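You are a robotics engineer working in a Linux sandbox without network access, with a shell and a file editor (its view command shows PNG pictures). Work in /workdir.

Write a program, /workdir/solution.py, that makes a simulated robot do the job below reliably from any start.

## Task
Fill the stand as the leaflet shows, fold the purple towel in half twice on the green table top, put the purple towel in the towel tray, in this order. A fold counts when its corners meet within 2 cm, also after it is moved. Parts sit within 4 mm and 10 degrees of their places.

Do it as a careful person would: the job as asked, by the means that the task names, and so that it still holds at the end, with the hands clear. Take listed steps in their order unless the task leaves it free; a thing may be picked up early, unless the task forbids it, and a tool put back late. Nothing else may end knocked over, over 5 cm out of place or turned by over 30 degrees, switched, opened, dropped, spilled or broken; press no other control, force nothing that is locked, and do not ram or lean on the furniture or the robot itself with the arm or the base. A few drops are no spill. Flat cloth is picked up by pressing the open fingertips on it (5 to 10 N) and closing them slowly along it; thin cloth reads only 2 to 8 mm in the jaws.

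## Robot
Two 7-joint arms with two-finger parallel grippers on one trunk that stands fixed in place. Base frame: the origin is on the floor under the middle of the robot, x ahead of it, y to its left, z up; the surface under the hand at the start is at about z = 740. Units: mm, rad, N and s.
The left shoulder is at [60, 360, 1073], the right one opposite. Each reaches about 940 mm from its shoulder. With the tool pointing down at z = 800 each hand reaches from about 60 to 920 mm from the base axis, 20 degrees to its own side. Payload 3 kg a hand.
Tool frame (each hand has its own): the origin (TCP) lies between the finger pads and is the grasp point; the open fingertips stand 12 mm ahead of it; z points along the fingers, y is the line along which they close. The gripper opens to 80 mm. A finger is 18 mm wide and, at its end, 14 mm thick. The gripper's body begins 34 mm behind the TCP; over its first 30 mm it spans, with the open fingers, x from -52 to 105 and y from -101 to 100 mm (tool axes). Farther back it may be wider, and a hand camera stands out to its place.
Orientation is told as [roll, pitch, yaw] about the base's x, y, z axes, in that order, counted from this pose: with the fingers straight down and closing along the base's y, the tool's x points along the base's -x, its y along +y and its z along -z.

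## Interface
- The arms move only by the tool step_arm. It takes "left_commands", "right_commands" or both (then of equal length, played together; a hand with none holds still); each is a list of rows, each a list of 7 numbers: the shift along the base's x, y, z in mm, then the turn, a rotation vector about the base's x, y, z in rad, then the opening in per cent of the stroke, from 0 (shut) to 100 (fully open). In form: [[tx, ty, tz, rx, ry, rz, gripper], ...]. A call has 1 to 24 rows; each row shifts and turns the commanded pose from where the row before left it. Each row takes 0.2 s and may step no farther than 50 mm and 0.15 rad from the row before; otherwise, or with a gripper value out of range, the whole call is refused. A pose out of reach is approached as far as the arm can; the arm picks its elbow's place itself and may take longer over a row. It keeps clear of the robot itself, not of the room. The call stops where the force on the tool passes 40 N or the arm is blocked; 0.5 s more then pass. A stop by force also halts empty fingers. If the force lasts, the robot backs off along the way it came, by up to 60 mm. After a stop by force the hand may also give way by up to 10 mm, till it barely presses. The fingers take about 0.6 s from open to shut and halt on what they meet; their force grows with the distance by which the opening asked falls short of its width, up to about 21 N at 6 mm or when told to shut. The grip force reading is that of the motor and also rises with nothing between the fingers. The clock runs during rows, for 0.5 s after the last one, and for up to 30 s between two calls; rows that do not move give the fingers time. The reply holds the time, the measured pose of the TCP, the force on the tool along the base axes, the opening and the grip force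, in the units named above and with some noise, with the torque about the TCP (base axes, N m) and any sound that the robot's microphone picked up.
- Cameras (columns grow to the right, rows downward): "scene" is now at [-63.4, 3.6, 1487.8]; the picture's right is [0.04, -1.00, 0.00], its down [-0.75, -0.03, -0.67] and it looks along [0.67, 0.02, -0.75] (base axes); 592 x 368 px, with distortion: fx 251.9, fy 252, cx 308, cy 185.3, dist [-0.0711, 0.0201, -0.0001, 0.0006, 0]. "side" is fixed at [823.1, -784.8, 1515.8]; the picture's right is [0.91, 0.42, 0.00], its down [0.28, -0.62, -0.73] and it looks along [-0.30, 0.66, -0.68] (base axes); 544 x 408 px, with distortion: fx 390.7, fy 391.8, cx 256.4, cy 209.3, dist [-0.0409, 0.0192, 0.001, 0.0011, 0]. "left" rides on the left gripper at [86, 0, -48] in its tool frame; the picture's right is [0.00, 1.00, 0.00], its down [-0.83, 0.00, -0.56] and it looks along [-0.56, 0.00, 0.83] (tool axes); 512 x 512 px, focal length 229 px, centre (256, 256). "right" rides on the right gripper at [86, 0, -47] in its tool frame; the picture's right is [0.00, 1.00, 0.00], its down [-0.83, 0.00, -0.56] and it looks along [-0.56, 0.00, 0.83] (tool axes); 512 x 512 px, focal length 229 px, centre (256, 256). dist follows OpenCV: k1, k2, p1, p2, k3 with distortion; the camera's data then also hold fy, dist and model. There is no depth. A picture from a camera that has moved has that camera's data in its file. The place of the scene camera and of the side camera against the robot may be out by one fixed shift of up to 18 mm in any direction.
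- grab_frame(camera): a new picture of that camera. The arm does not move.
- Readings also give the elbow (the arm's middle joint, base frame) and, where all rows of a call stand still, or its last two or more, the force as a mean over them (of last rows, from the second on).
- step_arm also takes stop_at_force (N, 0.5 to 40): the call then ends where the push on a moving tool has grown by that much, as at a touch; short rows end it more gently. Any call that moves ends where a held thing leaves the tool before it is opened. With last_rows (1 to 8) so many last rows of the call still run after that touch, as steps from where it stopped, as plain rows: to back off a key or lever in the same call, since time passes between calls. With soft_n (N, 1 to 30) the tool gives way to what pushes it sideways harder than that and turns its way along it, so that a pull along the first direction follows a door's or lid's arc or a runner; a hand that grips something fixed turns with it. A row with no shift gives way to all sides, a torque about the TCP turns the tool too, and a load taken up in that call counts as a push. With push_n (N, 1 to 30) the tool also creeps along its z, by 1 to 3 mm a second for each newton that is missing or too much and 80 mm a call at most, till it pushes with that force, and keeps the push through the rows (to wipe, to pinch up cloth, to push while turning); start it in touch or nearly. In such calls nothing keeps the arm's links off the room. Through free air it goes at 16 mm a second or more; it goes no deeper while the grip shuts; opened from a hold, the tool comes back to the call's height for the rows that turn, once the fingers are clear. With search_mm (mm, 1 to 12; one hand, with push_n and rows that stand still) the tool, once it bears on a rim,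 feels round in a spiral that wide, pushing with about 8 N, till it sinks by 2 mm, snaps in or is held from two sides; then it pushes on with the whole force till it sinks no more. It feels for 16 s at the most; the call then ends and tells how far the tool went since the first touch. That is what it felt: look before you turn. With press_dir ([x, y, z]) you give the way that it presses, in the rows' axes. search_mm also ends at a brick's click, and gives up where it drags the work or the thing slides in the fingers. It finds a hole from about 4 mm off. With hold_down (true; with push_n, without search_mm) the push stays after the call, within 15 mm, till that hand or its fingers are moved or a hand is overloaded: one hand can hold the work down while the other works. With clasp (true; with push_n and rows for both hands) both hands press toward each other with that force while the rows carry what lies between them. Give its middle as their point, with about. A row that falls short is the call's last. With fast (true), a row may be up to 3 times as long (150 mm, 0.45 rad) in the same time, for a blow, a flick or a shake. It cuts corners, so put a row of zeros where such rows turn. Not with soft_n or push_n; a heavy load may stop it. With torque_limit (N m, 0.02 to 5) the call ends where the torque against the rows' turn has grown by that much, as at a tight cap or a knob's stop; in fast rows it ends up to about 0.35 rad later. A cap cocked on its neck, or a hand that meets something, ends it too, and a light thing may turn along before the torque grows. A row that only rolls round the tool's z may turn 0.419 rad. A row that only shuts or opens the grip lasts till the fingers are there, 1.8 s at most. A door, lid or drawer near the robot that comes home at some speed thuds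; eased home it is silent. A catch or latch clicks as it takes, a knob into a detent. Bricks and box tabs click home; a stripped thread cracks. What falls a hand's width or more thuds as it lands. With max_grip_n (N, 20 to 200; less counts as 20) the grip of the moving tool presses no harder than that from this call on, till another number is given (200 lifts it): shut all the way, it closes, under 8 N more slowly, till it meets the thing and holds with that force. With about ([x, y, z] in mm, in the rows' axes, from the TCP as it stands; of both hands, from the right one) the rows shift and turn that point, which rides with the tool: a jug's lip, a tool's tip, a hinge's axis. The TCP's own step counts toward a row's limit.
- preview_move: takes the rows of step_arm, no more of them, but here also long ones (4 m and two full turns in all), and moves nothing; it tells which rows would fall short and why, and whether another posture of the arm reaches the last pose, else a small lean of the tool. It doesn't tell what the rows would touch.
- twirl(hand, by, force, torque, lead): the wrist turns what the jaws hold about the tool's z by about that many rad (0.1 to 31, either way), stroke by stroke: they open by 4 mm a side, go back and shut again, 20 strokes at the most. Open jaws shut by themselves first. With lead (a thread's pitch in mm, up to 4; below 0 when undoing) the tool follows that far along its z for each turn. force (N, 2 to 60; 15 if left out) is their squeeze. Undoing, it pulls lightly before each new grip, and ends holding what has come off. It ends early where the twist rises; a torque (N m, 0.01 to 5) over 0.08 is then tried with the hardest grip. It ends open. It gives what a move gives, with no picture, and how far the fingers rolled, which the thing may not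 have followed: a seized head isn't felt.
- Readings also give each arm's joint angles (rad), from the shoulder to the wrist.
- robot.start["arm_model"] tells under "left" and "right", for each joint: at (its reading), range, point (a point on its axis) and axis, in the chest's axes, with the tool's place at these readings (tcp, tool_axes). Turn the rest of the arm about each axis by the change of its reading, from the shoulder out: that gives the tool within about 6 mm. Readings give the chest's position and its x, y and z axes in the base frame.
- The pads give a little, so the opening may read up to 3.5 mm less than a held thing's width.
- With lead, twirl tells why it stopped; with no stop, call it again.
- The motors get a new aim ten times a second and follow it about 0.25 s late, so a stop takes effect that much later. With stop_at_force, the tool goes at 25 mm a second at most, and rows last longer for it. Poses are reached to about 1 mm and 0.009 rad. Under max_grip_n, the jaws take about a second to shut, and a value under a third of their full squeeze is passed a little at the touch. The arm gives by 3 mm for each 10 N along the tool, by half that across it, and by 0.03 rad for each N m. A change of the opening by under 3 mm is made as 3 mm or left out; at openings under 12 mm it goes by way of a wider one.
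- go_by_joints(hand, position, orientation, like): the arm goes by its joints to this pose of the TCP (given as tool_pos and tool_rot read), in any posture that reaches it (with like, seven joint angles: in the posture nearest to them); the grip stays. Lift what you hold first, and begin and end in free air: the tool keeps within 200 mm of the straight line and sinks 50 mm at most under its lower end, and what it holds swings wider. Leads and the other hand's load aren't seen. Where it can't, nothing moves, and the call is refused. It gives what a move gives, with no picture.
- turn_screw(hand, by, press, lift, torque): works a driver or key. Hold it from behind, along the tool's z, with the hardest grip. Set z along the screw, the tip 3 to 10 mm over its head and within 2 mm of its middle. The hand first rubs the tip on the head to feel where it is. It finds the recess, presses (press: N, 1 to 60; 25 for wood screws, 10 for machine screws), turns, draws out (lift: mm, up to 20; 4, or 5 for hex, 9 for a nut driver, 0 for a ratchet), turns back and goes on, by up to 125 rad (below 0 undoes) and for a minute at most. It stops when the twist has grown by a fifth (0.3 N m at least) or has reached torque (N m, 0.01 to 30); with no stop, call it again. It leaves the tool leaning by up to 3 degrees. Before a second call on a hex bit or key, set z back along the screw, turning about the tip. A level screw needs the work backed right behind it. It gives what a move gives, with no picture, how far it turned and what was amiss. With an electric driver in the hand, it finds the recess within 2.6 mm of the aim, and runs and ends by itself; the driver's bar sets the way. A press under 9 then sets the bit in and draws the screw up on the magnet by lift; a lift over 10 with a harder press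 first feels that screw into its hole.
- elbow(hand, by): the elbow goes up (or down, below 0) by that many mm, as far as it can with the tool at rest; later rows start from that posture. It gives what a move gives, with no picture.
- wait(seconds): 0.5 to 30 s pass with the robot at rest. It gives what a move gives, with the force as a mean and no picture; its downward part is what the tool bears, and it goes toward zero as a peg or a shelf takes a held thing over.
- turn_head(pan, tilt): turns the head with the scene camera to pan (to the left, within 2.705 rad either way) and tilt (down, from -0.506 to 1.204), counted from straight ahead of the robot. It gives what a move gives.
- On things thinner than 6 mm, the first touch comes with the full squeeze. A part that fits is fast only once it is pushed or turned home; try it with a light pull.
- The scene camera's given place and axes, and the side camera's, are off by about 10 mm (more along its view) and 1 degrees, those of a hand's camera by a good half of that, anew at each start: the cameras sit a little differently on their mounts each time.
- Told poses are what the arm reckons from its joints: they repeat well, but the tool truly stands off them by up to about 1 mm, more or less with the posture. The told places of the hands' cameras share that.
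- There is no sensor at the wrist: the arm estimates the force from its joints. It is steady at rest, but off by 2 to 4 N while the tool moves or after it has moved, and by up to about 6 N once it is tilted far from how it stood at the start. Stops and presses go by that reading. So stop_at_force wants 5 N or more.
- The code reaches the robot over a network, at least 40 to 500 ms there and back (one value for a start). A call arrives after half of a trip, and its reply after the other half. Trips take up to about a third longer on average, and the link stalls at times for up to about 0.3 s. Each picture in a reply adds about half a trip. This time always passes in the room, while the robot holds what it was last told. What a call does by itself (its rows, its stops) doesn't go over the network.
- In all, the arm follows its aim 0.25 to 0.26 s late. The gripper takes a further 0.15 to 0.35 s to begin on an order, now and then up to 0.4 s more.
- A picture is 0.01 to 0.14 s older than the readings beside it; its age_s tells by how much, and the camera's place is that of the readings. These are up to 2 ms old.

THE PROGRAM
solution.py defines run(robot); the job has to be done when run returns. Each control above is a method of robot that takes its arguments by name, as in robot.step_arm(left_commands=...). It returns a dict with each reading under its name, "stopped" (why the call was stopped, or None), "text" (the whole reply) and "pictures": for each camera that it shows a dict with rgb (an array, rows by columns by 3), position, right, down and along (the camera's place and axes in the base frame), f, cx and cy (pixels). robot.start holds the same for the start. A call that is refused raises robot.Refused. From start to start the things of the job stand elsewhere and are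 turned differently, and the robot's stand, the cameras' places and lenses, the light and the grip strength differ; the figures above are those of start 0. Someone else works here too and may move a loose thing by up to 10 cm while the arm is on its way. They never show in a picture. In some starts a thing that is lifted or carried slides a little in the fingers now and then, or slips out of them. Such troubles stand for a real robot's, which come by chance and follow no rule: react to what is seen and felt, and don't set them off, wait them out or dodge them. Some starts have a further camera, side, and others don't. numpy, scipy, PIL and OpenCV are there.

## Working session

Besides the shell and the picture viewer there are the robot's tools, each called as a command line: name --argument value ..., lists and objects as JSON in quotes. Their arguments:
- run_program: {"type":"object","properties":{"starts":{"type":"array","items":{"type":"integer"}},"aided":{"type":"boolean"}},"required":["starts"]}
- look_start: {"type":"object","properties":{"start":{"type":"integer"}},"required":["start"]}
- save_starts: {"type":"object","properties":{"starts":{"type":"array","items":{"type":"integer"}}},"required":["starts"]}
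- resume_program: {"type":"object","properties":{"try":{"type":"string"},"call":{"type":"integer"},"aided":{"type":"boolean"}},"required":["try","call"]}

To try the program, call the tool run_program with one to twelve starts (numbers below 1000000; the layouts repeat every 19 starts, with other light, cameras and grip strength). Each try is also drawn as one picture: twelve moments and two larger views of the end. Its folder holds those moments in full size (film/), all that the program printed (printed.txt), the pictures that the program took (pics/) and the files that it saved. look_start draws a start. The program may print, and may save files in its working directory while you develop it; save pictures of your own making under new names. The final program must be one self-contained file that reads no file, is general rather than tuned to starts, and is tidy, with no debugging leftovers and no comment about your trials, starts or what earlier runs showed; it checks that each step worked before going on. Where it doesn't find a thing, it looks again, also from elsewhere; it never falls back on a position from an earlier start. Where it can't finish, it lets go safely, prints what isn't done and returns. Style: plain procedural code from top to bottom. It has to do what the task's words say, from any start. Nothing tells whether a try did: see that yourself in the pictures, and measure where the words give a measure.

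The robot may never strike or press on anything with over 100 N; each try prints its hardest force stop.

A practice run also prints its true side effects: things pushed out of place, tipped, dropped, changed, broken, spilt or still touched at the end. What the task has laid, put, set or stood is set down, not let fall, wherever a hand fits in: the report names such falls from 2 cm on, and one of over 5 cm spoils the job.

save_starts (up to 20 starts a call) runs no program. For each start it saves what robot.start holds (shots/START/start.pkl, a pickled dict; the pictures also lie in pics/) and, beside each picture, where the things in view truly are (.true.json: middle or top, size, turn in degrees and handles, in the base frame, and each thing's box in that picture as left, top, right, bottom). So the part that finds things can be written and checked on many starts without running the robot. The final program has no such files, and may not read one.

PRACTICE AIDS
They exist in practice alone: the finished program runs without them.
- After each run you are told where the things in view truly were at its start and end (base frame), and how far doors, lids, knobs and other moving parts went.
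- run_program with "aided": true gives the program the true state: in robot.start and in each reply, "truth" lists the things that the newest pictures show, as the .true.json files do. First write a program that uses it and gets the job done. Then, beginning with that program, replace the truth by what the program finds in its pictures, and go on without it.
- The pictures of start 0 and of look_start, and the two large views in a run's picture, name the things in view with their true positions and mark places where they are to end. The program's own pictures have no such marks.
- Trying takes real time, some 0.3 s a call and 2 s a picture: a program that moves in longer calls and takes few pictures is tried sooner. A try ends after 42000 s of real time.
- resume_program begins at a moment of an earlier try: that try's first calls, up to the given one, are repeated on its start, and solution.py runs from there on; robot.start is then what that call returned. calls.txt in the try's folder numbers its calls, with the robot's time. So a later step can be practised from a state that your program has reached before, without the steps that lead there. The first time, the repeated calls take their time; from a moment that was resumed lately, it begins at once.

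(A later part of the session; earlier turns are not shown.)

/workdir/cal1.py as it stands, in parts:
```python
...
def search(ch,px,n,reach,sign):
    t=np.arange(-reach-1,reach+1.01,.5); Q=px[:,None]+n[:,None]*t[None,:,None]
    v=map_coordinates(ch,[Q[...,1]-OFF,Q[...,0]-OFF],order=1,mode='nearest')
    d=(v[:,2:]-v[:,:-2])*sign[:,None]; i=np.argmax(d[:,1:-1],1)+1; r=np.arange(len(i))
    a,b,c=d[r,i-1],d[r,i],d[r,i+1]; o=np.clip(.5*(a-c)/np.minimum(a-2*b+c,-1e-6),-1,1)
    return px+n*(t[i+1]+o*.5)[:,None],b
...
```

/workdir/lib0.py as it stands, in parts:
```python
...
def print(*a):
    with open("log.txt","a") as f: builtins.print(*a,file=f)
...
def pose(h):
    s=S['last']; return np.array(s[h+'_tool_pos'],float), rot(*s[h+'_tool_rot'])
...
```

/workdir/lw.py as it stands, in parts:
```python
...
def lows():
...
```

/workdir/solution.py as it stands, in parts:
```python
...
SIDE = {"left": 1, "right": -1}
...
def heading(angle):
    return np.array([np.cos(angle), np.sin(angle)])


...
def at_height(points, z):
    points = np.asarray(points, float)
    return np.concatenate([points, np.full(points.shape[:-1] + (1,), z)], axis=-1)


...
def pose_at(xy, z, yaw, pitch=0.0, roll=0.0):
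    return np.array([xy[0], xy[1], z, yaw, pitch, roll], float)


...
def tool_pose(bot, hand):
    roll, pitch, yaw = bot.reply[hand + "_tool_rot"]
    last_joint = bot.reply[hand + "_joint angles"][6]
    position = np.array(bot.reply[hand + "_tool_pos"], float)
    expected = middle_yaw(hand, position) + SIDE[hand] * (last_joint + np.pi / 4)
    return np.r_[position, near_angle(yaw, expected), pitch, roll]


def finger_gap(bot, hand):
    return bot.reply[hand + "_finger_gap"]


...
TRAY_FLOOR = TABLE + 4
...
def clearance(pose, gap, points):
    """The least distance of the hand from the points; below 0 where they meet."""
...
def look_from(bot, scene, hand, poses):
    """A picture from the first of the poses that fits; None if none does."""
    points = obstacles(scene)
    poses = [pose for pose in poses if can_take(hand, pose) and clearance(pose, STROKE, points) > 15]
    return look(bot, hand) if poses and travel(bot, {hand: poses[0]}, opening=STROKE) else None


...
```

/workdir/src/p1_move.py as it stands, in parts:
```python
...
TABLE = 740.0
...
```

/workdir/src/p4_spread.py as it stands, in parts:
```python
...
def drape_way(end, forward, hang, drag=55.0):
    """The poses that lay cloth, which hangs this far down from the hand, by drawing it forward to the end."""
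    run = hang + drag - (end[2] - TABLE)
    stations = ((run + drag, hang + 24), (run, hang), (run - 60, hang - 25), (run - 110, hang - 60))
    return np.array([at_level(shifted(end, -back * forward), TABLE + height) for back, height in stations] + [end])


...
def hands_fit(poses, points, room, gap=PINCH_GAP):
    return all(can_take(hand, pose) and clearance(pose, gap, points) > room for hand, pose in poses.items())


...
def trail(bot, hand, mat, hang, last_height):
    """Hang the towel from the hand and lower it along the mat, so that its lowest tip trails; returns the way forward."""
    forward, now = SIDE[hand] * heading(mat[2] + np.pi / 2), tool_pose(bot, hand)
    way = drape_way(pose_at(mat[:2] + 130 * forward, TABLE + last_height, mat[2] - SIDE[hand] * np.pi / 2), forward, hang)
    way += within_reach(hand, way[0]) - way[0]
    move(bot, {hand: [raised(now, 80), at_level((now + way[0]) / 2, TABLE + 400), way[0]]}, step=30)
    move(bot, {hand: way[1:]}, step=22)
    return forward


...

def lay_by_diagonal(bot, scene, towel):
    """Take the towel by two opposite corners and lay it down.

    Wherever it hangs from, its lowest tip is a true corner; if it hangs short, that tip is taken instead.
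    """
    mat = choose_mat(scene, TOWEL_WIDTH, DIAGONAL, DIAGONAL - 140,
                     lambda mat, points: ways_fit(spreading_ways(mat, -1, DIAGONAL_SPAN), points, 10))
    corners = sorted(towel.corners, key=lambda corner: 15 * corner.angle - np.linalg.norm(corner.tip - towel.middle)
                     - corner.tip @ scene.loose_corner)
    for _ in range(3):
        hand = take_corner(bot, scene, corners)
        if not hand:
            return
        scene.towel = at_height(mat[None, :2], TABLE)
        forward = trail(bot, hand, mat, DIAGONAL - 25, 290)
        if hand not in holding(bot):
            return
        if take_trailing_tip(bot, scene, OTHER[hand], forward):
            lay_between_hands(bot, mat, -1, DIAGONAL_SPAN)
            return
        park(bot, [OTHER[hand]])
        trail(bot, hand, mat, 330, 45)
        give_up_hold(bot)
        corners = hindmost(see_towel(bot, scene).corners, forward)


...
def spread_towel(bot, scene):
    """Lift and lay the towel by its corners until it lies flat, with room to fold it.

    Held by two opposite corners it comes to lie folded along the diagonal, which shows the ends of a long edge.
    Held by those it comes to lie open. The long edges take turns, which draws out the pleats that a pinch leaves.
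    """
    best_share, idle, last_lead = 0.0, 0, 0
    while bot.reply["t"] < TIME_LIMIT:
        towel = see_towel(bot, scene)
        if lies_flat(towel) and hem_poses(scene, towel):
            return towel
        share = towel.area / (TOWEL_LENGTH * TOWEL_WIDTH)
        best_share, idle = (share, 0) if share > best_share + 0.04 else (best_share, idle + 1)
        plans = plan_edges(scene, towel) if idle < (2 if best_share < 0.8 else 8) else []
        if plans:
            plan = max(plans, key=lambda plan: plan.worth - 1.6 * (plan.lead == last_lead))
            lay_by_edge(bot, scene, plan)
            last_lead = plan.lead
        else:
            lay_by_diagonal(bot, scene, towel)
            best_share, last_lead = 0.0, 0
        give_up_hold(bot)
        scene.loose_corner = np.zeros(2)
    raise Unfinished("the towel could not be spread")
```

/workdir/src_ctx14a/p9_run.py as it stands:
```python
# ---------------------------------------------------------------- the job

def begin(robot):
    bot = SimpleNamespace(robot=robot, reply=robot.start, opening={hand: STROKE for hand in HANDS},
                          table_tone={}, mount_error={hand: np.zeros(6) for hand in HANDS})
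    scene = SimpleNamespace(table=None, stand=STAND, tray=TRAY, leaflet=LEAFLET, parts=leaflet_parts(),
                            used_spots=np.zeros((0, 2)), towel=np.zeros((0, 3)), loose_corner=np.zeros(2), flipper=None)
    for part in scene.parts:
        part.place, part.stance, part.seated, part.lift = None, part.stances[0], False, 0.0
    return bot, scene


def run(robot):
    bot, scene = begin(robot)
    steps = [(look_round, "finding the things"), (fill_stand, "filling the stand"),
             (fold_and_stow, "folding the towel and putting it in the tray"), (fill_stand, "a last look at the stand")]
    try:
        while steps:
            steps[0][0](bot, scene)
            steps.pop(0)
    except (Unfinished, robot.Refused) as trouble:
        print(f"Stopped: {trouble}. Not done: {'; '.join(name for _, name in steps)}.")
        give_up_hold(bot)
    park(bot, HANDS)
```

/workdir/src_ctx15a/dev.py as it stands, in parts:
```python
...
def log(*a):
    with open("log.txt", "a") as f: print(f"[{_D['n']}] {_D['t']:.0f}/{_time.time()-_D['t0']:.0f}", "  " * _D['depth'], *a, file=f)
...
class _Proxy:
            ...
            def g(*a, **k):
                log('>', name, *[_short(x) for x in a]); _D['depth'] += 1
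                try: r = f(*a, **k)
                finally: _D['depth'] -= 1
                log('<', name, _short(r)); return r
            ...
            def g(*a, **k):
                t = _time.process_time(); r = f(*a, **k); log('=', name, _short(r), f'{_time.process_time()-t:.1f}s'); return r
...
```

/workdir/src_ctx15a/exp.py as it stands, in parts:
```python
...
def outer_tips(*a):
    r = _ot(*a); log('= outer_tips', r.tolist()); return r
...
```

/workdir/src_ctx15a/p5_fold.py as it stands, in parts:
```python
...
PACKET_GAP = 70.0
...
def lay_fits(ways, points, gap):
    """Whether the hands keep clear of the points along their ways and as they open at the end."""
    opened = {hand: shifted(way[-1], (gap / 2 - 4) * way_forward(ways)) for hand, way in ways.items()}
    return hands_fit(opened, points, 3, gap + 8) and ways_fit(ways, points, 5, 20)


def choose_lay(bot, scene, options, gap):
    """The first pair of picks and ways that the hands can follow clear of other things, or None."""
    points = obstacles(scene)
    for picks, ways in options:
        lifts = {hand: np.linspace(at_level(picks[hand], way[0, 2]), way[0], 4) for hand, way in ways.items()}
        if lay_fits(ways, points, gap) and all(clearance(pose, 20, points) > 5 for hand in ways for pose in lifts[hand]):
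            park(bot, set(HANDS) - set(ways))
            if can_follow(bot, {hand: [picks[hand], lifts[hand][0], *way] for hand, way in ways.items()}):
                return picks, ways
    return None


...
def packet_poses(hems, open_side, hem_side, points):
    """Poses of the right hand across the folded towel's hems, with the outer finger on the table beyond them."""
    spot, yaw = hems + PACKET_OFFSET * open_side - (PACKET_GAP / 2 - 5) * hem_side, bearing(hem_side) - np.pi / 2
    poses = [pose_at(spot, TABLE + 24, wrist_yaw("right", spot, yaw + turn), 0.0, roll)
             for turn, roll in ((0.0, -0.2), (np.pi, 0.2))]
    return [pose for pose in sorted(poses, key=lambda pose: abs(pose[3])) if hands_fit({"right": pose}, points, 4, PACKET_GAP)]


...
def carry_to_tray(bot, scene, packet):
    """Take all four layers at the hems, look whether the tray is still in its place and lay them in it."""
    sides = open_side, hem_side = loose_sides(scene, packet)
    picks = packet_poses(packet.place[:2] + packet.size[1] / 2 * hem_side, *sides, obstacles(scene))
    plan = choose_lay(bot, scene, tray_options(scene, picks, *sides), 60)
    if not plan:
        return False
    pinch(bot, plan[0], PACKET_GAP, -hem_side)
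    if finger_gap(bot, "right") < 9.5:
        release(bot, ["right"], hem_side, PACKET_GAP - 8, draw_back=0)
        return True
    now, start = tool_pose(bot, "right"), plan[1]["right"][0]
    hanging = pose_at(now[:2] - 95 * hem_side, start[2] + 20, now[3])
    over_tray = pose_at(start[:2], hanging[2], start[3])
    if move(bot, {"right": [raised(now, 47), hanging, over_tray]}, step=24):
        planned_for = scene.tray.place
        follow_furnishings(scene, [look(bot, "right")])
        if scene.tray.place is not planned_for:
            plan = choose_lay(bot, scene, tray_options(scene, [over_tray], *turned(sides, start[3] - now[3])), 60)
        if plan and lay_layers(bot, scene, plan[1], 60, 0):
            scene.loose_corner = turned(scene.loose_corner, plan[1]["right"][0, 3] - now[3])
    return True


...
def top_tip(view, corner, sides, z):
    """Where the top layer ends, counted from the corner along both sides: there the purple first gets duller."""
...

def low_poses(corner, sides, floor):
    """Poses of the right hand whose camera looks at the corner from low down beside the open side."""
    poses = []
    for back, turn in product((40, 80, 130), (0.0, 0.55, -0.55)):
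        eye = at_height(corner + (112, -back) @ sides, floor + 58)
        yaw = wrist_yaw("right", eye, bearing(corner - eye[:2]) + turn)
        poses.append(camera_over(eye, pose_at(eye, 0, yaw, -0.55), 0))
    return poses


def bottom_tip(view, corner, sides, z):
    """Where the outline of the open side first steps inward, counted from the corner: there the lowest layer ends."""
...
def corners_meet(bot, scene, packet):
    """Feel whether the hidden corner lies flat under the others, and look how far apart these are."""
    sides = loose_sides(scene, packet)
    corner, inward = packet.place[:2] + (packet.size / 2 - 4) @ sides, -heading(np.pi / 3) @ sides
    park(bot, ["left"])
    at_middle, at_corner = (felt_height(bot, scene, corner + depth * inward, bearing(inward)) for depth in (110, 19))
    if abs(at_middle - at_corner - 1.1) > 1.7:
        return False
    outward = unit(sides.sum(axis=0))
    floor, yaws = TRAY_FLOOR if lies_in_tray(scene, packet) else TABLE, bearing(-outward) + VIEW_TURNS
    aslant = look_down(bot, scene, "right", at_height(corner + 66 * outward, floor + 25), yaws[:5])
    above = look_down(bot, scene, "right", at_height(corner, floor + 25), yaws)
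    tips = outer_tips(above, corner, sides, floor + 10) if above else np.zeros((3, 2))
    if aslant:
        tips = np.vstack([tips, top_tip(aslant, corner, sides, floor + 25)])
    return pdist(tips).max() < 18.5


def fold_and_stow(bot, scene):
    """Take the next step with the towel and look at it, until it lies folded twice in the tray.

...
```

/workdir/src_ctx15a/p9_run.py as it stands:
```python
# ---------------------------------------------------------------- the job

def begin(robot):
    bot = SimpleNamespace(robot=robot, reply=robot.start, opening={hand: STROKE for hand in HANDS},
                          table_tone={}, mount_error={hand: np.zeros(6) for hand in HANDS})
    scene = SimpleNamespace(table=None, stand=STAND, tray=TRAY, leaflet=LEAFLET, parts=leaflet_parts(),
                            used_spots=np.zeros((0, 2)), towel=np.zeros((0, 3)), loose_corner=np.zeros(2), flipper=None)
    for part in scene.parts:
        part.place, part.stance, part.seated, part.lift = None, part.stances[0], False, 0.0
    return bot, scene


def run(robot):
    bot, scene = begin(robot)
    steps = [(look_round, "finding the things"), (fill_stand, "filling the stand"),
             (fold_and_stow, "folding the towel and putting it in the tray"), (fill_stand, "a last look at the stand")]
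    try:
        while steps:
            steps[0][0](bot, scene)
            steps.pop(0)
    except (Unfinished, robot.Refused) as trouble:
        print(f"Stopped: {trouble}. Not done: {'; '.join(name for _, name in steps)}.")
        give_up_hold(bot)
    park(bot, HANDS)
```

```bash
cd /workdir && cat > sp.py <<'E'
# every lay_by_edge that follows a diagonal lay: which corners, lead, jaw readings, result
import re,glob,sys,ast,numpy as np
rows=[]
for f in sorted(glob.glob('runs/04[579]_*/log.txt')+glob.glob('runs/05[01]*/log.txt')):
    L=open(f).read().split('\n'); last=None; C=None; nsp=0
    for i,l in enumerate(L):
        m=re.search(r'TOWEL (\[\[.*\]\]) open ([\d.]+)',l)
        if m: C=np.array(ast.literal_eval(m.group(1))); op=float(m.group(2))
        m=re.search(r'pic (\d+) left',l)
        if m: pic=int(m.group(1))
        if '> spread_towel' in l: nsp+=1; last=None
        if '> lay_by_diagonal' in l: last='d'
        if '> lay_by_edge' in l and C is not None:
            m=re.search(r'worth=([-\d.]+) poses=\{left:\[([^\]]*)\] right:\[([^\]]*)\]\} lead=([-\d.]+)',l)
            if not m: continue
            pl,pr=(np.array(m.group(k).split(),float) for k in (2,3)); lead=float(m.group(4))
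            il,ir=(int(np.argmin(np.linalg.norm(C[:,:2]-p[:2],axis=1))) for p in (pl,pr))
            gaps=None; res=None
            for l2 in L[i+1:i+120]:
                if gaps is None and "'stop_at_force': 6" in l2: gaps=re.findall(r' g([\d.]+)',l2)
                m2=re.search(r'TOWEL (\[\[.*\]\]) open ([\d.]+)',l2)
                if m2: res=float(m2.group(2)); break
            if last=='d' and op>0.5:
                others=[k for k in range(4) if k not in (il,ir)]
                rows.append((f[5:17],nsp,pic,il,ir,lead,float(m.group(1)),op,res,gaps,C[:,2].tolist(),np.round(np.linalg.norm(C[0,:2]-C[2,:2])),np.round(np.linalg.norm(C[1,:2]-C[3,:2]))))
            last='e'
for r in sorted(rows,key=lambda r:(r[3],r[4],r[5])): print(*r)
E
python3 sp.py
```

```text
051_start215 1 39 0 2 -1.0 3.2 0.53 0.6 ['6.4', '6.8'] [709, 748, 750, 743] 415.0 203.0
050_start208 1 42 0 2 1.0 4.87 0.63 1.0 ['3.7', '4.1'] [743, 749, 749, 743] 456.0 423.0
047_start117 1 39 0 3 1.0 1.05 0.67 0.54 ['4.8', '4.4'] [743, 743, 751, 743] 531.0 181.0
047_start117 2 70 0 3 1.0 2.86 0.56 0.54 ['7.6', '4.4'] [743, 744, 759, 749] 398.0 286.0
049_start109 1 42 0 3 1.0 3.85 0.58 0.99 ['4.6', '3.2'] [746, 743, 747, 743] 326.0 495.0
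049_start110 1 54 0 3 1.0 3.11 0.52 0.61 ['6.0', '3.9'] [750, 748, 759, 752] 527.0 223.0
049_start114 1 46 0 3 1.0 4.39 0.63 0.99 ['4.5', '4.5'] [743, 754, 766, 743] 527.0 309.0
049_start114 2 66 0 3 1.0 3.95 0.61 0.91 ['6.4', '4.2'] [761, 743, 749, 744] 526.0 265.0
049_start116 2 68 0 3 1.0 3.72 0.6 0.98 ['4.1', '3.8'] [743, 747, 743, 773] 262.0 492.0
049_start121 1 69 0 3 1.0 3.18 0.58 0.97 ['6.2', '4.6'] [745, 751, 747, 743] 529.0 219.0
050_start201 1 50 0 3 1.0 3.66 0.63 0.89 ['4.1', '5.9'] [749, 743, 743, 756] 226.0 503.0
050_start203 1 39 0 3 1.0 2.19 0.53 0.46 ['7.2', '4.3'] [743, 743, 756, 743] 490.0 238.0
050_start203 1 44 0 3 1.0 2.67 0.54 0.47 ['7.2', '4.3'] [743, 743, 758, 744] 503.0 224.0
050_start203 1 49 0 3 1.0 2.94 0.57 0.48 ['5.8', '5.5'] [743, 743, 757, 744] 503.0 225.0
050_start204 1 46 0 3 1.0 4.91 0.74 0.98 ['6.2', '4.6'] [743, 768, 743, 743] 454.0 488.0
051_start212 1 39 0 3 1.0 4.86 0.89 1.0 ['5.6', '5.9'] [746, 743, 748, 743] 444.0 522.0
051_start212 2 50 0 3 1.0 3.65 0.62 0.98 ['5.6', '6.4'] [744, 743, 743, 771] 232.0 510.0
051_start214 2 64 0 3 1.0 2.29 0.57 0.49 ['4.3', '6.8'] [744, 771, 744, 753] 249.0 508.0
051_start214 2 71 0 3 1.0 2.21 0.6 0.51 ['4.0', '2.7'] [744, 744, 744, 746] 251.0 499.0
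051_start216 2 60 0 3 1.0 2.14 0.53 0.48 ['4.2', '4.8'] [743, 751, 743, 745] 271.0 517.0
051_start216 2 67 0 3 1.0 2.04 0.59 0.49 ['4.0', '6.6'] [743, 765, 743, 744] 256.0 510.0
051_start217 1 49 0 3 1.0 4.89 0.76 0.99 ['4.5', '4.5'] [746, 748, 756, 744] 506.0 420.0
051_start217 2 71 0 3 1.0 3.93 0.6 0.96 ['5.6', '4.2'] [763, 743, 745, 747] 526.0 271.0
051_start220 1 39 0 3 1.0 2.73 0.64 0.61 ['6.0', '5.8'] [747, 743, 743, 752] 203.0 510.0
049_start101 3 80 1 2 -1.0 4.72 0.69 0.67 ['5.0', '8.2'] [743, 744, 747, 749] 482.0 460.0
047_start100 1 40 1 2 1.0 3.64 0.64 1.0 ['4.6', '4.2'] [743, 753, 753, 743] 532.0 201.0
047_start102 1 46 1 2 1.0 3.74 0.6 0.99 ['4.5', '4.5'] [758, 743, 744, 742] 537.0 211.0
047_start104 1 70 1 2 1.0 3.69 0.63 0.98 ['3.9', '2.7'] [743, 760, 744, 743] 484.0 205.0
047_start105 2 87 1 2 1.0 4.84 0.8 0.98 ['4.2', '4.2'] [743, 743, 743, 743] 404.0 532.0
047_start107 1 42 1 2 1.0 3.48 0.61 0.9 ['4.0', '4.5'] [747, 734, 743, 743] 231.0 446.0
047_start107 2 64 1 2 1.0 4.51 0.58 0.99 ['5.8', '4.0'] [743, 745, 743, 745] 306.0 509.0
047_start108 1 46 1 2 1.0 3.98 0.59 0.99 ['4.5', '3.6'] [748, 746, 754, 743] 535.0 197.0
047_start112 1 39 1 2 1.0 3.92 0.68 1.0 ['5.0', '3.8'] [743, 743, 756, 743] 529.0 205.0
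047_start112 2 62 1 2 1.0 4.41 0.67 1.0 ['4.0', '5.0'] [743, 747, 743, 743] 528.0 237.0
047_start113 1 40 1 2 1.0 2.69 0.54 0.89 ['4.4', '3.3'] [743, 743, 748, 743] 504.0 209.0
047_start115 1 42 1 2 1.0 3.86 0.58 0.94 ['4.2', '6.1'] [759, 748, 754, 743] 537.0 196.0
047_start117 1 57 1 2 1.0 2.82 0.59 0.91 ['4.4', '7.2'] [754, 744, 748, 744] 414.0 246.0
049_start101 1 51 1 2 1.0 3.95 0.62 0.95 ['5.6', '6.9'] [764, 749, 759, 743] 533.0 244.0
049_start110 1 43 1 2 1.0 3.79 0.56 0.98 ['5.5', '3.9'] [762, 746, 745, 743] 534.0 264.0
049_start116 1 41 1 2 1.0 3.74 0.57 0.83 ['4.1', '4.1'] [781, 744, 743, 743] 523.0 271.0
049_start116 1 50 1 2 1.0 3.91 0.67 0.99 ['3.8', '4.3'] [743, 744, 743, 743] 352.0 467.0
049_start118 1 39 1 2 1.0 3.28 0.59 0.98 ['3.8', '6.4'] [743, 746, 744, 743] 488.0 199.0
049_start119 1 40 1 2 1.0 3.73 0.59 1.0 ['4.0', '4.2'] [744, 752, 755, 743] 505.0 205.0
050_start200 1 44 1 2 1.0 4.7 0.62 1.0 ['5.4', '4.6'] [761, 746, 762, 743] 519.0 295.0
050_start202 1 45 1 2 1.0 2.73 0.63 0.94 ['7.4', '5.5'] [744, 750, 743, 743] 285.0 439.0
050_start202 4 108 1 2 1.0 3.8 0.59 0.99 ['4.3', '5.5'] [743, 754, 743, 746] 288.0 521.0
050_start203 1 56 1 2 1.0 3.4 0.6 0.91 ['4.3', '6.1'] [747, 755, 759, 745] 515.0 233.0
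050_start204 5 92 1 2 1.0 3.87 0.56 0.97 ['4.2', '5.7'] [743, 761, 743, 743] 265.0 510.0
050_start205 1 40 1 2 1.0 3.57 0.52 0.86 ['3.7', '6.4'] [746, 756, 743, 742] 504.0 249.0
050_start206 3 119 1 2 1.0 2.29 0.63 0.95 ['3.4', '4.6'] [743, 766, 743, 743] 238.0 494.0
050_start209 1 42 1 2 1.0 3.85 0.62 0.96 ['4.1', '3.5'] [763, 750, 757, 743] 534.0 248.0
050_start210 1 47 1 2 1.0 3.6 0.51 0.87 ['4.3', '6.3'] [743, 750, 758, 743] 537.0 214.0
050_start211 1 39 1 2 1.0 4.55 0.54 1.0 ['5.6', '3.1'] [779, 748, 746, 743] 528.0 262.0
051_start213 1 39 1 2 1.0 2.25 0.65 0.95 ['3.4', '4.6'] [743, 743, 743, 743] 471.0 197.0
051_start213 2 67 1 2 1.0 3.2 0.63 1.0 ['2.5', '3.8'] [745, 743, 743, 746] 204.0 507.0
051_start214 1 41 1 2 1.0 3.9 0.65 0.93 ['4.6', '6.5'] [743, 754, 752, 743] 534.0 215.0
051_start216 1 39 1 2 1.0 3.74 0.66 0.99 ['4.2', '6.2'] [743, 755, 755, 743] 524.0 198.0
051_start219 2 65 1 2 1.0 3.84 0.59 0.99 ['5.7', '5.7'] [743, 766, 743, 753] 256.0 515.0
051_start222 1 76 1 2 1.0 3.77 0.63 0.95 ['6.0', '6.1'] [750, 743, 752, 743] 540.0 227.0
051_start223 1 49 1 2 1.0 3.68 0.56 0.8 ['4.0', '5.8'] [743, 744, 743, 743] 509.0 264.0
051_start223 2 72 1 2 1.0 3.22 0.58 0.83 ['6.8', '4.0'] [743, 744, 743, 750] 246.0 504.0
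051_start215 2 56 1 3 1.0 4.91 0.6 0.97 ['4.4', '4.4'] [743, 749, 748, 746] 415.0 426.0
047_start100 2 65 2 1 1.0 3.81 0.63 0.99 ['4.2', '4.3'] [743, 743, 747, 745] 221.0 495.0
047_start106 3 83 2 1 1.0 4.87 0.57 0.97 ['4.3', '4.3'] [743, 743, 743, 743] 499.0 385.0
049_start106 1 45 2 1 1.0 2.84 0.63 0.98 ['4.2', '4.3'] [780, 745, 743, 745] 445.0 157.0
050_start204 3 65 2 1 1.0 3.91 0.62 0.98 ['5.1', '3.7'] [762, 743, 762, 743] 518.0 253.0
050_start210 2 62 2 1 1.0 2.75 0.56 0.52 ['4.1', '4.1'] [744, 743, 743, 743] 435.0 294.0
050_start210 2 69 2 1 1.0 4.9 0.63 1.0 ['4.1', '4.2'] [755, 743, 744, 749] 513.0 343.0
051_start220 2 80 2 1 1.0 3.84 0.59 None None [744, 762, 743, 745] 249.0 516.0
047_start102 2 60 3 0 1.0 3.78 0.59 0.95 ['4.5', '6.3'] [762, 745, 743, 746] 529.0 265.0
047_start106 1 56 3 0 1.0 3.88 0.65 0.98 ['3.3', '4.2'] [746, 748, 743, 743] 469.0 280.0
050_start204 6 107 3 0 1.0 3.83 0.61 0.99 ['6.8', '4.4'] [743, 743, 747, 754] 243.0 516.0
051_start220 2 70 3 0 1.0 2.62 0.52 0.53 ['4.8', '6.8'] [743, 769, 744, 748] 263.0 477.0
```

```bash
cd /workdir && cat off.py | head -60; cat tv.py 2>/dev/null | head -40; for s in 214 216; do awk '/> spread_towel/{n++} n>=2' runs/051_start$s/log.txt | grep -E "seen|plan_edges|edge_share|TOWEL" | cut -c1-420 | sed -n 5,16p; done
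```

```text
import sys,time,glob
exec(''.join(open(f).read() for f in sorted(glob.glob('/workdir/src/p[0-9]*.py'))))
from dv import things,runpics,tile,pickle
np.set_printoptions(precision=1,suppress=True,linewidth=170)
NAMES={'beaker':'guest beaker','shampoo':'small shampoo bottle','bath foam':'small bath foam bottle','lotion':'small lotion bottle','soap':'guest soap'}
def new():
    return begin(SimpleNamespace(start={'left_finger_gap':80,'right_finger_gap':80}))
def views_of(bot,P):
    V=[]
    for v in P:
        h=v['hand']
        if 'reply' in v: bot.reply=v['reply']
        else:
            p=v['pic']; r,d,a=(np.array(p[k]) for k in ('right','down','along')); A=np.c_[-.83*d-.56*a,r,-.56*d+.83*a]
            bot.reply={h+'_finger_gap':v.get('gap',80),h+'_tool_pos':p['position']-A@CAMERA_IN_TOOL,h+'_tool_rot':Rotation.from_matrix(A@TOOL_DOWN).as_euler('xyz'),h+'_joint angles':[0]*7}
        if v.get('mount') is not None: bot.mount_error[v['hand']]=v['mount']
        V.append(read_picture(bot,v['hand'],v['pic']))
    return V
def labelimg(v):
    C={GREEN:(60,110,60),WHITE:(255,255,255),WOOD:(140,90,40),PINK:(255,150,170),PURPLE:(140,0,200),ORANGE:(255,70,0),YELLOW:(255,255,0),BLUE:(0,60,255),GREY:(90,90,90)}
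    im=np.zeros(v.colour.shape+(3,),np.uint8)
    for k,c in C.items(): im[v.colour==k]=c
    return im
def tplace(t): return np.r_[t['centre'][:2],np.radians(t['yaw'])]
def true_scene(i):
    bot,scene=new(); T=things(i); c=np.array(T['green table top']['top'][:2])
    scene.table=np.array([c-[360,690],c+[360,690]]); scene.stand.place=tplace(T['guest stand'])
    scene.tray.place=tplace(T['towel tray']) if 'towel tray' in T and 'centre' in T['towel tray'] else np.array([600,-450,-1.57])
    if 'guest stand leaflet' in T:
        p=tplace(T['guest stand leaflet']); p[2]+=np.pi/2; p[:2]-=96*heading(p[2]); scene.leaflet.place=p
    else: scene.leaflet.place=np.array([scene.stand.place[0]+150,scene.stand.place[1]-100,0])
    for p in scene.parts: p.place=tplace(T[NAMES[p.name]])
    return bot,scene
# tv.py run:start:idx,.. [cols] : merged top views (pictures idx-1, idx) with true corners
from off import *
ims=[]
for a in sys.argv[1].split():
    run,i,sel=a.split(':'); P=runpics(int(i),run); bot,scene=true_scene(int(i)%19)
    for k in map(int,sel.split(',')):
        ps=P[k-1:k+1]; V=views_of(bot,ps); t=[t for p in ps for t in p['truth'] or [] if t['name']=='purple towel']
        C=np.array(t[-1]['own_corners']) if t else np.zeros((0,3)); c=t[-1]['centre'] if t else (500,0)
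        x0,x1,y0,y1=c[0]-190,c[0]+190,c[1]-290,c[1]+290
        res=float(sys.argv[3]) if len(sys.argv)>3 else 1.7; u,w=np.meshgrid(np.arange(y1,y0,-res),np.arange(x1,x0,-res)); X=np.dstack([w,u,u*0+747.])
        L=[cv2.remap(p['pic']['rgb'],project(v,X).astype(np.float32),None,cv2.INTER_CUBIC) for p,v in zip(ps,V)]
        d=[np.where(in_sight(v,project(v,X)),np.linalg.norm(X-v.origin,axis=2),1e9) for v in V]
        im=np.clip(np.where((d[0]<d[1])[...,None],L[0],L[1])*1.5,0,255).astype(np.uint8)
        for n,c in enumerate(C): q=(int((y1-c[1])/res),int((x1-c[0])/res)); cv2.circle(im,q,2,(255,255,0),-1); cv2.putText(im,str(n),q,0,.45,(255,255,0))
        cv2.putText(im,f'{i}:{k}',(4,14),0,.5,(255,255,255)); ims.append(im)
h,w=min(i.shape[0] for i in ims),min(i.shape[1] for i in ims)
tile([i[:h,:w] for i in ims],int(sys.argv[2]) if len(sys.argv)>2 else 4,'v/a.png')
[282] 610/4389           seen 135912 [([404, -800], 1.6, 0.3), ([577, -800], 1.5, 0.5), ([603, -54], 1.6, 0.9), ([467, 69], 1.6, 0.6), ([384, 9], 2.3, 2.0)]
[309] 678/5122       TOWEL [[646, 149, 744], [419, 262, 771], [608, -97, 744], [454, -245, 753]] open 0.57 top 773.0
[309] 678/5122       seen 69188 [([450, -247], 0.9, 2.0), ([631, -127], 2.4, 2.4), ([638, 149], 1.7, 0.3), ([410, 264], 0.9, 2.5)]
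[309] 678/5122    = edge_share 0.53 0.0s
[309] 678/5122    = plan_edges ({worth=2.29 poses={left:[600.75 142.61 755.    -2.02   0.28   0.  ] right:[ 470.96 -212.92  755.      1.13    0.28    0.  ]} lead=1.00 inward={left:[-0.94 -0.33] right:[0.53 0.85]}}) 0.0s
[323] 717/5438       TOWEL [[779, 195, 744], [514, 257, 760], [592, -19, 746], [650, -227, 749]] open 0.49 top 775.0
[323] 717/5438       seen 57872 [([647, -226], 1.1, 2.8), ([770, 197], 1.7, 0.5), ([512, 253], 1.2, 2.0)]
[323] 717/5438    = edge_share 0.93 0.0s
[323] 717/5438    = plan_edges ({worth=3.53 poses={left:[733.65 184.42 755.    -1.85   0.28   0.  ] right:[ 656.3  -187.42  755.      1.29    0.28    0.  ]} lead=1.00 inward={left:[-0.91 -0.42] right:[0.24 0.97]}}) 0.0s
[337] 758/5779       TOWEL [[773, 184, 744], [510, 246, 762], [610, -45, 743], [664, -238, 744]] open 0.52 top 773.0
[337] 758/5779       seen 62380 [([659, -236], 1.1, 2.9), ([764, 187], 1.8, 0.4), ([508, 245], 1.1, 2.0)]
[362] 820/6158           TOWEL [[623, -86, 744], [448, -10, 748], [516, -182, 869], [521, -250, 1006]] open 0.22 top 1040.0
[256] 499/3680           seen 194608 [([280, -100], 1.5, 4.5), ([319, -800], 1.5, 0.6), ([558, -779], 1.6, 0.2), ([392, 156], 1.7, 0.2), ([320, 109], 2.4, 2.5)]
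[282] 562/4459       TOWEL [[482, 94, 743], [284, 214, 751], [357, -146, 743], [305, -303, 745]] open 0.53 top 772.0
[282] 562/4459       seen 65460 [([306, -300], 1.4, 2.5), ([434, -200], 2.3, 2.2), ([480, 93], 1.7, 0.1), ([279, 214], 1.0, 3.3)]
[282] 562/4459    = edge_share 0.53 0.0s
[282] 562/4459    = plan_edges ({worth=2.14 poses={left:[442.31  85.64 755.    -1.99   0.28   0.  ] right:[ 322.15 -263.19  755.      1.16    0.28    0.  ]} lead=1.00 inward={left:[-0.96 -0.27] right:[0.39 0.92]}}) 0.0s
[296] 602/4817       TOWEL [[645, 167, 744], [412, 42, 765], [645, -98, 744], [824, -231, 743]] open 0.48 top 779.0
[296] 602/4817       seen 56484 [([422, 46], 1.2, 1.5), ([828, -229], 1.0, 3.9), ([645, 166], 1.7, 0.4)]
[296] 602/4817    = edge_share 0.93 0.0s
[296] 602/4817    = plan_edges ({worth=3.43 poses={left:[626.43 133.09 755.    -1.14   0.28   0.  ] right:[ 817.01 -190.15  755.      2.      0.28    0.  ]} lead=1.00 inward={left:[-0.33 -0.94] right:[-0.28  0.96]}}) 0.0s
[310] 642/5263       TOWEL [[584, 205, 743], [334, 170, 751], [499, -54, 744], [631, -232, 748]] open 0.46 top 777.0
[310] 642/5263       seen 55792 [([336, 171], 1.2, 1.8), ([627, -229], 1.1, 2.8), ([581, 208], 1.6, 0.9)]
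[322] 679/5569           TOWEL [[539, -27, 743], [376, 124, 758], [447, -189, 851], [492, -177, 1001]] open 0.26 top 1033.0
```

```bash
cd /workdir && python3 tv.py "051:214:65,67,69,72 051:216:61,63,68,70 051:220:71,73 050:203:40,42" 4 1.6
```

```text
(no output)
```

View /workdir/v/a.png

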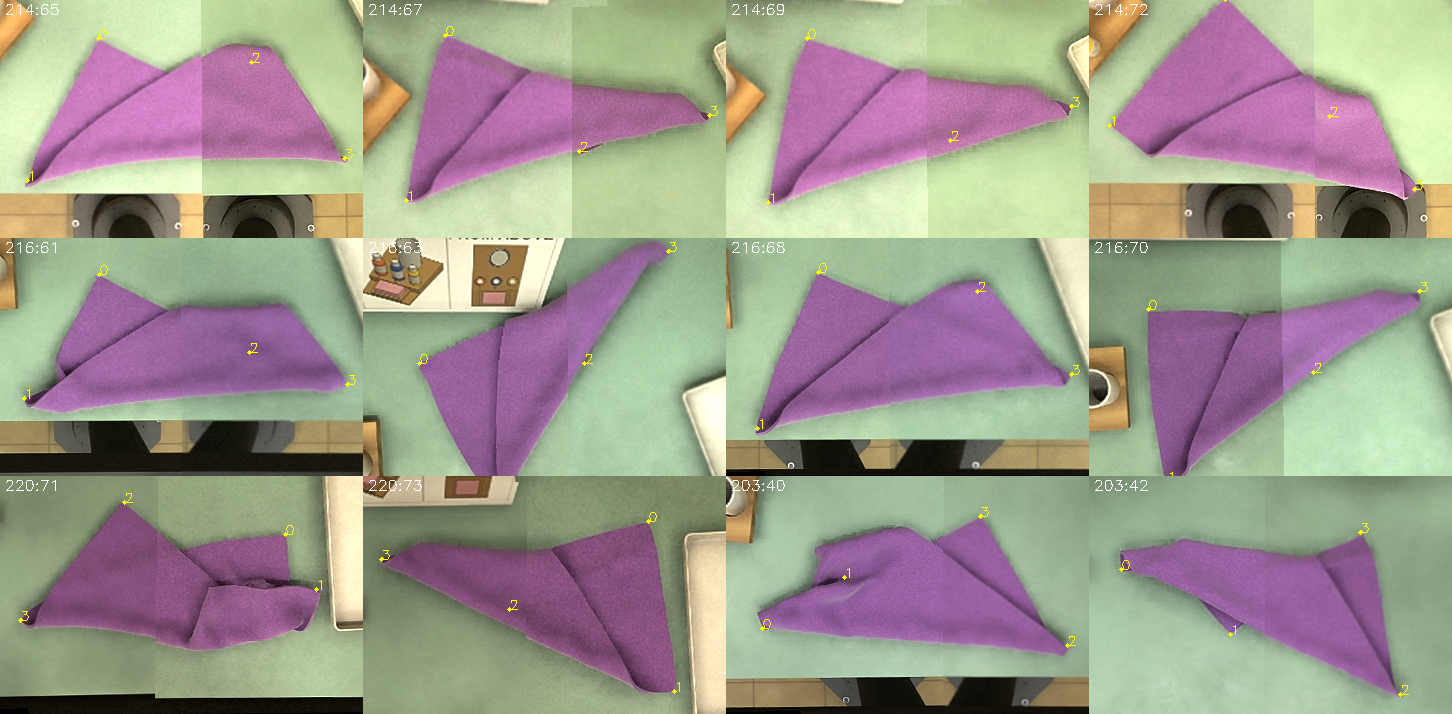

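```bash
cd /workdir && cat > cp_.py <<'E'
import re,glob,ast,numpy as np
from scipy.spatial.distance import pdist
R=[]
for f in sorted(glob.glob('runs/04[579]_*/log.txt')+glob.glob('runs/05[01]*/log.txt')):
    L=open(f).read().split('\n'); C=None
    for i,l in enumerate(L):
        m=re.search(r'TOWEL (\[\[.*\]\]) open',l)
        if m: C=np.array(ast.literal_eval(m.group(1)))
        if '> carry_to_tray' in l:
            g=[];res=None;on=False;laid=False
            for k,l2 in enumerate(L[i+1:i+80]):
                if '< pinch' in l2 and not g: on=True; g.append(re.findall(r' g([\d.]+)',L[i+k])[-1])
                elif '> release' in l2: on=False
                elif on and re.search(r' g[\d.]+',l2): g.append(re.findall(r' g([\d.]+)',l2)[-1])
                if '> lay_layers' in l2: laid=True
                m2=re.search(r'TOWEL (\[\[.*\]\]) open',l2)
                if m2: res=pdist(np.array(ast.literal_eval(m2.group(1)))[:,:2]).max(); break
            if g and res is not None: R.append((float(g[0]),f[5:17],g,laid,round(pdist(C[:,:2]).max()),round(res)))
for r in sorted(R): print(*r)
E
python3 cp_.py
```

```text
10.8 051_start218 ['10.8', '9.4', '9.4', '9.4', '9.4'] True 18 190
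12.5 051_start213 ['12.5', '11.3', '11.2', '11.0', '10.6'] True 13 16
12.6 050_start208 ['12.6', '10.5', '10.5', '10.2', '9.9'] True 19 26
12.7 049_start103 ['12.7', '12.4', '12.4', '12.4', '12.2'] True 35 37
13.0 051_start223 ['13.0', '11.2', '10.8', '10.8', '10.4'] True 14 200
13.3 050_start202 ['13.3', '12.1', '11.7', '10.9', '10.5'] True 17 168
13.3 050_start202 ['13.3', '12.5', '12.5', '12.1', '11.7'] True 17 20
13.4 049_start111 ['13.4', '12.8', '12.8', '12.6', '12.6'] True 42 41
13.8 050_start210 ['13.8', '12.7', '12.4', '12.2', '12.1'] True 17 20
13.9 047_start100 ['13.9', '12.3', '12.2', '11.8', '11.4'] True 17 14
14.0 050_start202 ['14.0', '13.7', '13.3', '13.3', '12.9'] True 25 23
14.3 049_start114 ['14.3', '12.8', '12.7', '12.5', '12.3'] True 42 30
14.3 049_start121 ['14.3', '13.0', '12.8', '12.6', '12.4'] True 28 43
14.4 049_start119 ['14.4', '13.4', '13.2', '12.8', '12.4'] True 13 17
14.4 051_start221 ['14.4', '13.2', '12.8', '12.4', '12.4'] True 21 28
14.5 049_start106 ['14.5', '14.2', '14.2', '13.9', '13.8'] True 20 19
14.6 051_start213 ['14.6', '14.3', '14.3', '14.3', '14.0'] True 17 17
14.6 051_start222 ['14.6', '13.9', '13.9', '13.8', '13.8'] True 15 16
14.7 051_start216 ['14.7', '13.6', '13.4', '13.2', '12.8'] True 19 17
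14.8 050_start203 ['14.8', '14.5', '14.5', '14.2', '14.2'] True 14 16
14.8 051_start218 ['14.8', '13.0', '13.0', '12.6', '12.2'] True 16 14
15.0 047_start102 ['15.0', '13.6', '13.3', '12.9', '12.6'] True 18 16
15.1 047_start105 ['15.1', '13.7', '13.2', '12.8', '12.4'] True 20 18
15.1 050_start200 ['15.1', '14.6', '14.3', '14.0', '13.8'] True 16 16
15.1 050_start201 ['15.1', '13.0', '13.0', '11.6', '11.1'] True 11 15
15.2 050_start207 ['15.2', '12.9', '12.9', '12.6', '12.6'] True 16 19
15.4 051_start214 ['15.4', '14.2', '12.8', '12.4', '11.8'] True 11 17
15.7 049_start109 ['15.7', '13.6', '13.6', '13.6', '13.6'] True 20 23
15.8 047_start107 ['15.8', '15.3', '15.1', '15.0', '14.8'] True 11 15
16.0 049_start115 ['16.0', '15.4', '15.2', '15.0', '14.8'] True 16 18
16.0 050_start211 ['16.0', '15.1', '15.1', '15.1', '14.9'] True 13 15
16.1 050_start205 ['16.1', '13.4', '13.2', '13.0', '12.8'] True 17 15
16.1 050_start209 ['16.1', '14.3', '13.8', '13.8', '13.3'] True 12 22
16.2 047_start112 ['16.2', '14.8', '14.8', '14.8', '14.5'] True 15 11
16.3 051_start217 ['16.3', '15.7', '15.7', '15.7', '15.4'] True 15 13
16.5 047_start112 ['16.5', '14.8', '14.5', '14.5', '14.2'] True 16 17
16.5 047_start113 ['16.5', '15.2', '15.0', '14.7', '14.5'] True 16 19
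16.5 050_start204 ['16.5', '14.1', '13.4', '13.2', '12.3'] True 23 27
16.6 047_start105 ['16.6', '16.0', '15.8', '15.5', '15.1'] True 12 14
16.8 047_start107 ['16.8', '15.6', '15.4', '15.4', '15.1'] True 15 16
16.8 050_start206 ['16.8', '16.0', '15.7', '15.5', '15.4'] True 14 16
16.8 051_start215 ['16.8', '13.6', '13.6', '13.6', '13.2'] True 11 12
16.8 051_start220 ['16.8', '15.6', '15.2', '14.4', '14.0'] True 19 24
17.4 047_start100 ['17.4', '12.2', '12.0', '11.5', '11.2'] True 22 18
17.4 047_start108 ['17.4', '16.0', '16.0', '15.7', '15.4'] True 19 23
17.4 051_start219 ['17.4', '16.1', '15.6', '13.3', '12.7'] True 21 21
17.6 047_start108 ['17.6', '14.3', '12.6', '12.3', '12.3'] True 14 65
18.0 050_start204 ['18.0', '13.0', '12.8', '12.5', '12.3'] True 18 21
18.1 051_start217 ['18.1', '16.6', '16.3', '16.3', '16.2'] True 17 17
18.3 047_start104 ['18.3', '12.9', '12.6', '12.6', '12.6'] True 13 27
18.5 051_start219 ['18.5', '16.1', '12.7', '12.5', '12.2'] True 14 14
```

```bash
cd /workdir && cat > t23.py <<'E'
from lw import *
K=lows()
ab={}
for k in K:
    if k['tag']=='above': ab=k
    if k['tag']=='aslant': asl=k
    if k['tag']=='low' and k['floor']>TABLE and k['back']<2 and ab['st']==k['st'] and abs(ab['i']-k['i'])<4:
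        tips=np.vstack([outer_tips(ab['view'],k['corner'],k['sides'],k['floor']+10),top_tip(asl['view'],k['corner'],k['sides'],k['floor']+25)])
        tip=bottom_tip(k['view'],k['corner'],k['sides'],k['floor']+1)
        use=-31<tip[1]<tips[:,1].max()-6
        print(k['st'],k['back'],'true',k['true'][3].round(1),'seen',tip,use,'| true max',round(pdist(k['true']).max(),1),'without',round(pdist(tips).max(),1),'with',round(pdist(np.vstack([tips,tip])).max(),1) if use else '-')
E
python3 t23.py
```

```text
213 0 true [ 4.7 -8.4] seen [ 4. -7.] True | true max 16.5 without 14.0 with 15.6
213 1 true [ 4.7 -8.4] seen [ 0.5 -4.5] True | true max 16.5 without 14.0 with 14.1
213 0 true [ 2.6 -7.1] seen [ 1.5 -6. ] True | true max 16.1 without 16.0 with 16.0
213 1 true [ 2.6 -7.1] seen [-2. -3.] True | true max 16.1 without 16.0 with 16.0
214 1 true [ 5.6 -1.8] seen [ 5.5 -0.5] True | true max 18.0 without 17.0 with 17.0
215 0 true [ 2.4 -6.5] seen [ 2.5 -7.5] True | true max 12.1 without 9.6 with 13.6
215 1 true [ 2.4 -6.5] seen [ 1.  -5.5] True | true max 12.1 without 9.6 with 11.9
216 0 true [-2.6 -2.7] seen [-3.5 -3. ] True | true max 18.4 without 19.2 with 19.2
216 1 true [-2.6 -2.7] seen [-6.  0.] False | true max 18.4 without 19.2 with -
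217 0 true [-9.6 -6.6] seen [-15.  16.] False | true max 18.0 without 13.9 with -
217 1 true [-9.6 -6.6] seen [-11. -32.] False | true max 18.0 without 13.9 with -
217 0 true [-1.1 -5.3] seen [-2.5 -4. ] True | true max 13.6 without 12.3 with 12.5
217 1 true [-1.1 -5.3] seen [-3.  -2.5] True | true max 13.6 without 12.3 with 12.3
218 0 true [-3.9 -3.4] seen [-5.  -2.5] True | true max 14.3 without 12.6 with 13.9
218 1 true [-3.9 -3.4] seen [-14.5  25.5] False | true max 14.3 without 12.6 with -
219 0 true [ -1.8 -10.4] seen [ -1.5 -10. ] True | true max 21.9 without 21.0 with 21.0
219 1 true [ -1.8 -10.4] seen [-3. -8.] True | true max 21.9 without 21.0 with 21.0
220 0 true [-8.9  6.7] seen [-13.   8.] False | true max 23.3 without 24.7 with -
220 1 true [-8.9  6.7] seen [-13.5  10.5] False | true max 23.3 without 24.7 with -
221 0 true [ 11.1 -11.9] seen [  8.  -10.5] True | true max 27.7 without 27.1 with 27.1
221 1 true [ 11.1 -11.9] seen [-3.5 19. ] False | true max 27.7 without 27.1 with -
222 0 true [  3.1 -13.7] seen [-10.    2.5] False | true max 17.0 without 16.7 with -
222 1 true [  3.1 -13.7] seen [-9.5  8. ] False | true max 17.0 without 16.7 with -
```

```bash
cd /workdir && python3 - <<'E'
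def sub(p,a,b):
    s=open(p).read(); assert s.count(a)==1,(p,a,s.count(a)); open(p,'w').write(s.replace(a,b))
P4,P5,P9='src/p4_spread.py','src/p5_fold.py','src/p9_run.py'
sub(P4,'''def lay_by_diagonal(bot, scene, towel):
    """Take the towel by two opposite corners and lay it down.
''','''def lay_by_diagonal(bot, scene, towel, flat_first):
    """Take the towel by two opposite corners, first by a pointed or a flat one, and lay it down.
''')
sub(P4,'''                     - corner.tip @ scene.loose_corner)
''','''                     - corner.tip @ scene.loose_corner - 300 * (flat_first and corner.flaw < 1.0))
''')
sub(P4,'''    Held by those it comes to lie open. The long edges take turns, which draws out the pleats that a pinch leaves.
''','''    Held by those it comes to lie open. The long edges take turns, which draws out the pleats that a pinch leaves.
    Where a flap stays wrapped round the edge, the flat corner gives the other diagonal.
''')
sub(P4,'''            lay_by_diagonal(bot, scene, towel)
''','''            lay_by_diagonal(bot, scene, towel, flat_first=last_lead != 0)
''')
sub(P4,'''    """Hang the towel from the hand and lower it along the mat, so that its lowest tip trails; returns the way forward."""
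    forward, now = SIDE[hand] * heading(mat[2] + np.pi / 2), tool_pose(bot, hand)
    way = drape_way(pose_at(mat[:2] + 130 * forward, TABLE + last_height, mat[2] - SIDE[hand] * np.pi / 2), forward, hang)
''','''    """Hang the towel from the hand and lower it along the mat, so that its lowest tip trails; gives the way forward."""
    forward, now = SIDE[hand] * heading(mat[2] + np.pi / 2), tool_pose(bot, hand)
    end = pose_at(mat[:2] + 130 * forward, TABLE + last_height, mat[2] - SIDE[hand] * np.pi / 2)
    way = drape_way(end, forward, hang)
''')
sub(P5,'''        if lay_fits(ways, points, gap) and all(clearance(pose, 20, points) > 5 for hand in ways for pose in lifts[hand]):
''','''        room = (clearance(pose, 20, points) for hand in ways for pose in lifts[hand])
        if lay_fits(ways, points, gap) and min(room) > 5:
''')
sub(P5,'''    return [pose for pose in sorted(poses, key=lambda pose: abs(pose[3])) if hands_fit({"right": pose}, points, 4, PACKET_GAP)]
''','''    poses.sort(key=lambda pose: abs(pose[3]))
    return [pose for pose in poses if hands_fit({"right": pose}, points, 4, PACKET_GAP)]
''')
sub(P5,'''    if finger_gap(bot, "right") < 9.5:
''','''    scene.thin_grip = finger_gap(bot, "right") < (9.5 if scene.thin_grip else 13.5)
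    if scene.thin_grip:
''')
sub(P5,'''    """Take all four layers at the hems, look whether the tray is still in its place and lay them in it."""
''','''    """Take all four layers at the hems, look whether the tray is still in its place and lay them in it.

    A grip so thin that it may miss the lowest layer is given up, for another try.
    """
''')
sub(P9,'''                            used_spots=np.zeros((0, 2)), towel=np.zeros((0, 3)), loose_corner=np.zeros(2), flipper=None)
''','''                            used_spots=np.zeros((0, 2)), towel=np.zeros((0, 3)), loose_corner=np.zeros(2),
                            flipper=None, thin_grip=False)
''')
sub(P5,'''def low_poses(corner, sides, floor):
    """Poses of the right hand whose camera looks at the corner from low down beside the open side."""
    poses = []
    for back, turn in product((40, 80, 130), (0.0, 0.55, -0.55)):
        eye = at_height(corner + (112, -back) @ sides, floor + 58)
''','''def low_poses(corner, sides):
    """Poses of the right hand whose camera looks over the tray's rim at the corner, from beside the open side."""
    poses = []
    for back, turn in product((40, 80), (0.0, 0.55, -0.55)):
        eye = at_height(corner + (112, -back) @ sides, TRAY_FLOOR + 64)
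''')
sub(P5,'''    if aslant:
        tips = np.vstack([tips, top_tip(aslant, corner, sides, floor + 25)])
''','''    if aslant:
        tips = np.vstack([tips, top_tip(aslant, corner, sides, floor + 25)])
    low = look_from(bot, scene, "right", low_poses(corner, sides)) if floor == TRAY_FLOOR else None
    if low:
        tip = bottom_tip(low, corner, sides, floor + 1)
        tips = np.vstack([tips, tip]) if -31 < tip[1] < tips[:, 1].max() - 6 else tips
''')
E
./build.sh; awk 'length>120{print FILENAME": "FNR": "length}' solution.py; python3 -m pyflakes solution.py 2>&1 | head; grep -n "keep\|PIN" /dev/null; cat fake.py | head -60
```

```text
1847 solution.py
python3.13: No module named pyflakes
# a kinematic stand-in for the robot, to exercise code paths offline
import sys,os,pickle,numpy as np
from scipy.spatial.transform import Rotation as Rn
os.makedirs('/tmp/999_start50',exist_ok=True)
S=pickle.load(open('/workdir/shots/12/start.pkl','rb')); P=pickle.load(open('/workdir/runs/034_start50/pics.pkl','rb'))
src=open('/workdir/solution.py').read(); os.chdir('/tmp/999_start50'); open('log.txt','w'); exec(src); exec(open('/workdir/src/state.py').read())
class Fake:
    Refused=type('Refused',(Exception,),{})
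    def __init__(s): s.start=dict(S); s.r=dict(S); s.k=58; s.held=8.0; s.yaw={'left':0.,'right':0.}
    def step_arm(s,**k):
        r=dict(s.r)
        for h in HANDS:
            rows=k.get(h+'_commands') or []; assert len(rows)<=24
            for row in rows:
                assert np.linalg.norm(row[:3])<=50 and np.linalg.norm(row[3:6])<=.15 and 0<=row[6]<=100,row
                r[h+'_tool_pos']=list(np.array(r[h+'_tool_pos'])+row[:3]); r[h+'_tool_rot']=list((Rn.from_rotvec(row[3:6])*Rn.from_euler('xyz',r[h+'_tool_rot'])).as_euler('xyz'))
                s.yaw[h]=near_angle(r[h+'_tool_rot'][2],s.yaw[h]); r[h+'_finger_gap']=max(row[6]*.8,s.held); r['t']+=.2
            j=list(r[h+'_joint angles']); j[6]=SIDE[h]*(s.yaw[h]-middle_yaw(h,np.array(r[h+'_tool_pos'])))-np.pi/4; r[h+'_joint angles']=j
        r['stopped']=None; r['text']=''; s.r=r; return r
    def preview_move(s,**k): return dict(text='ok')
    def grab_frame(s,camera):
        p=[p for p in P[s.k:s.k+2] if p['hand']==camera][0]; return dict(s.r,pictures={camera:p['pic']},truth=p['truth'])
```

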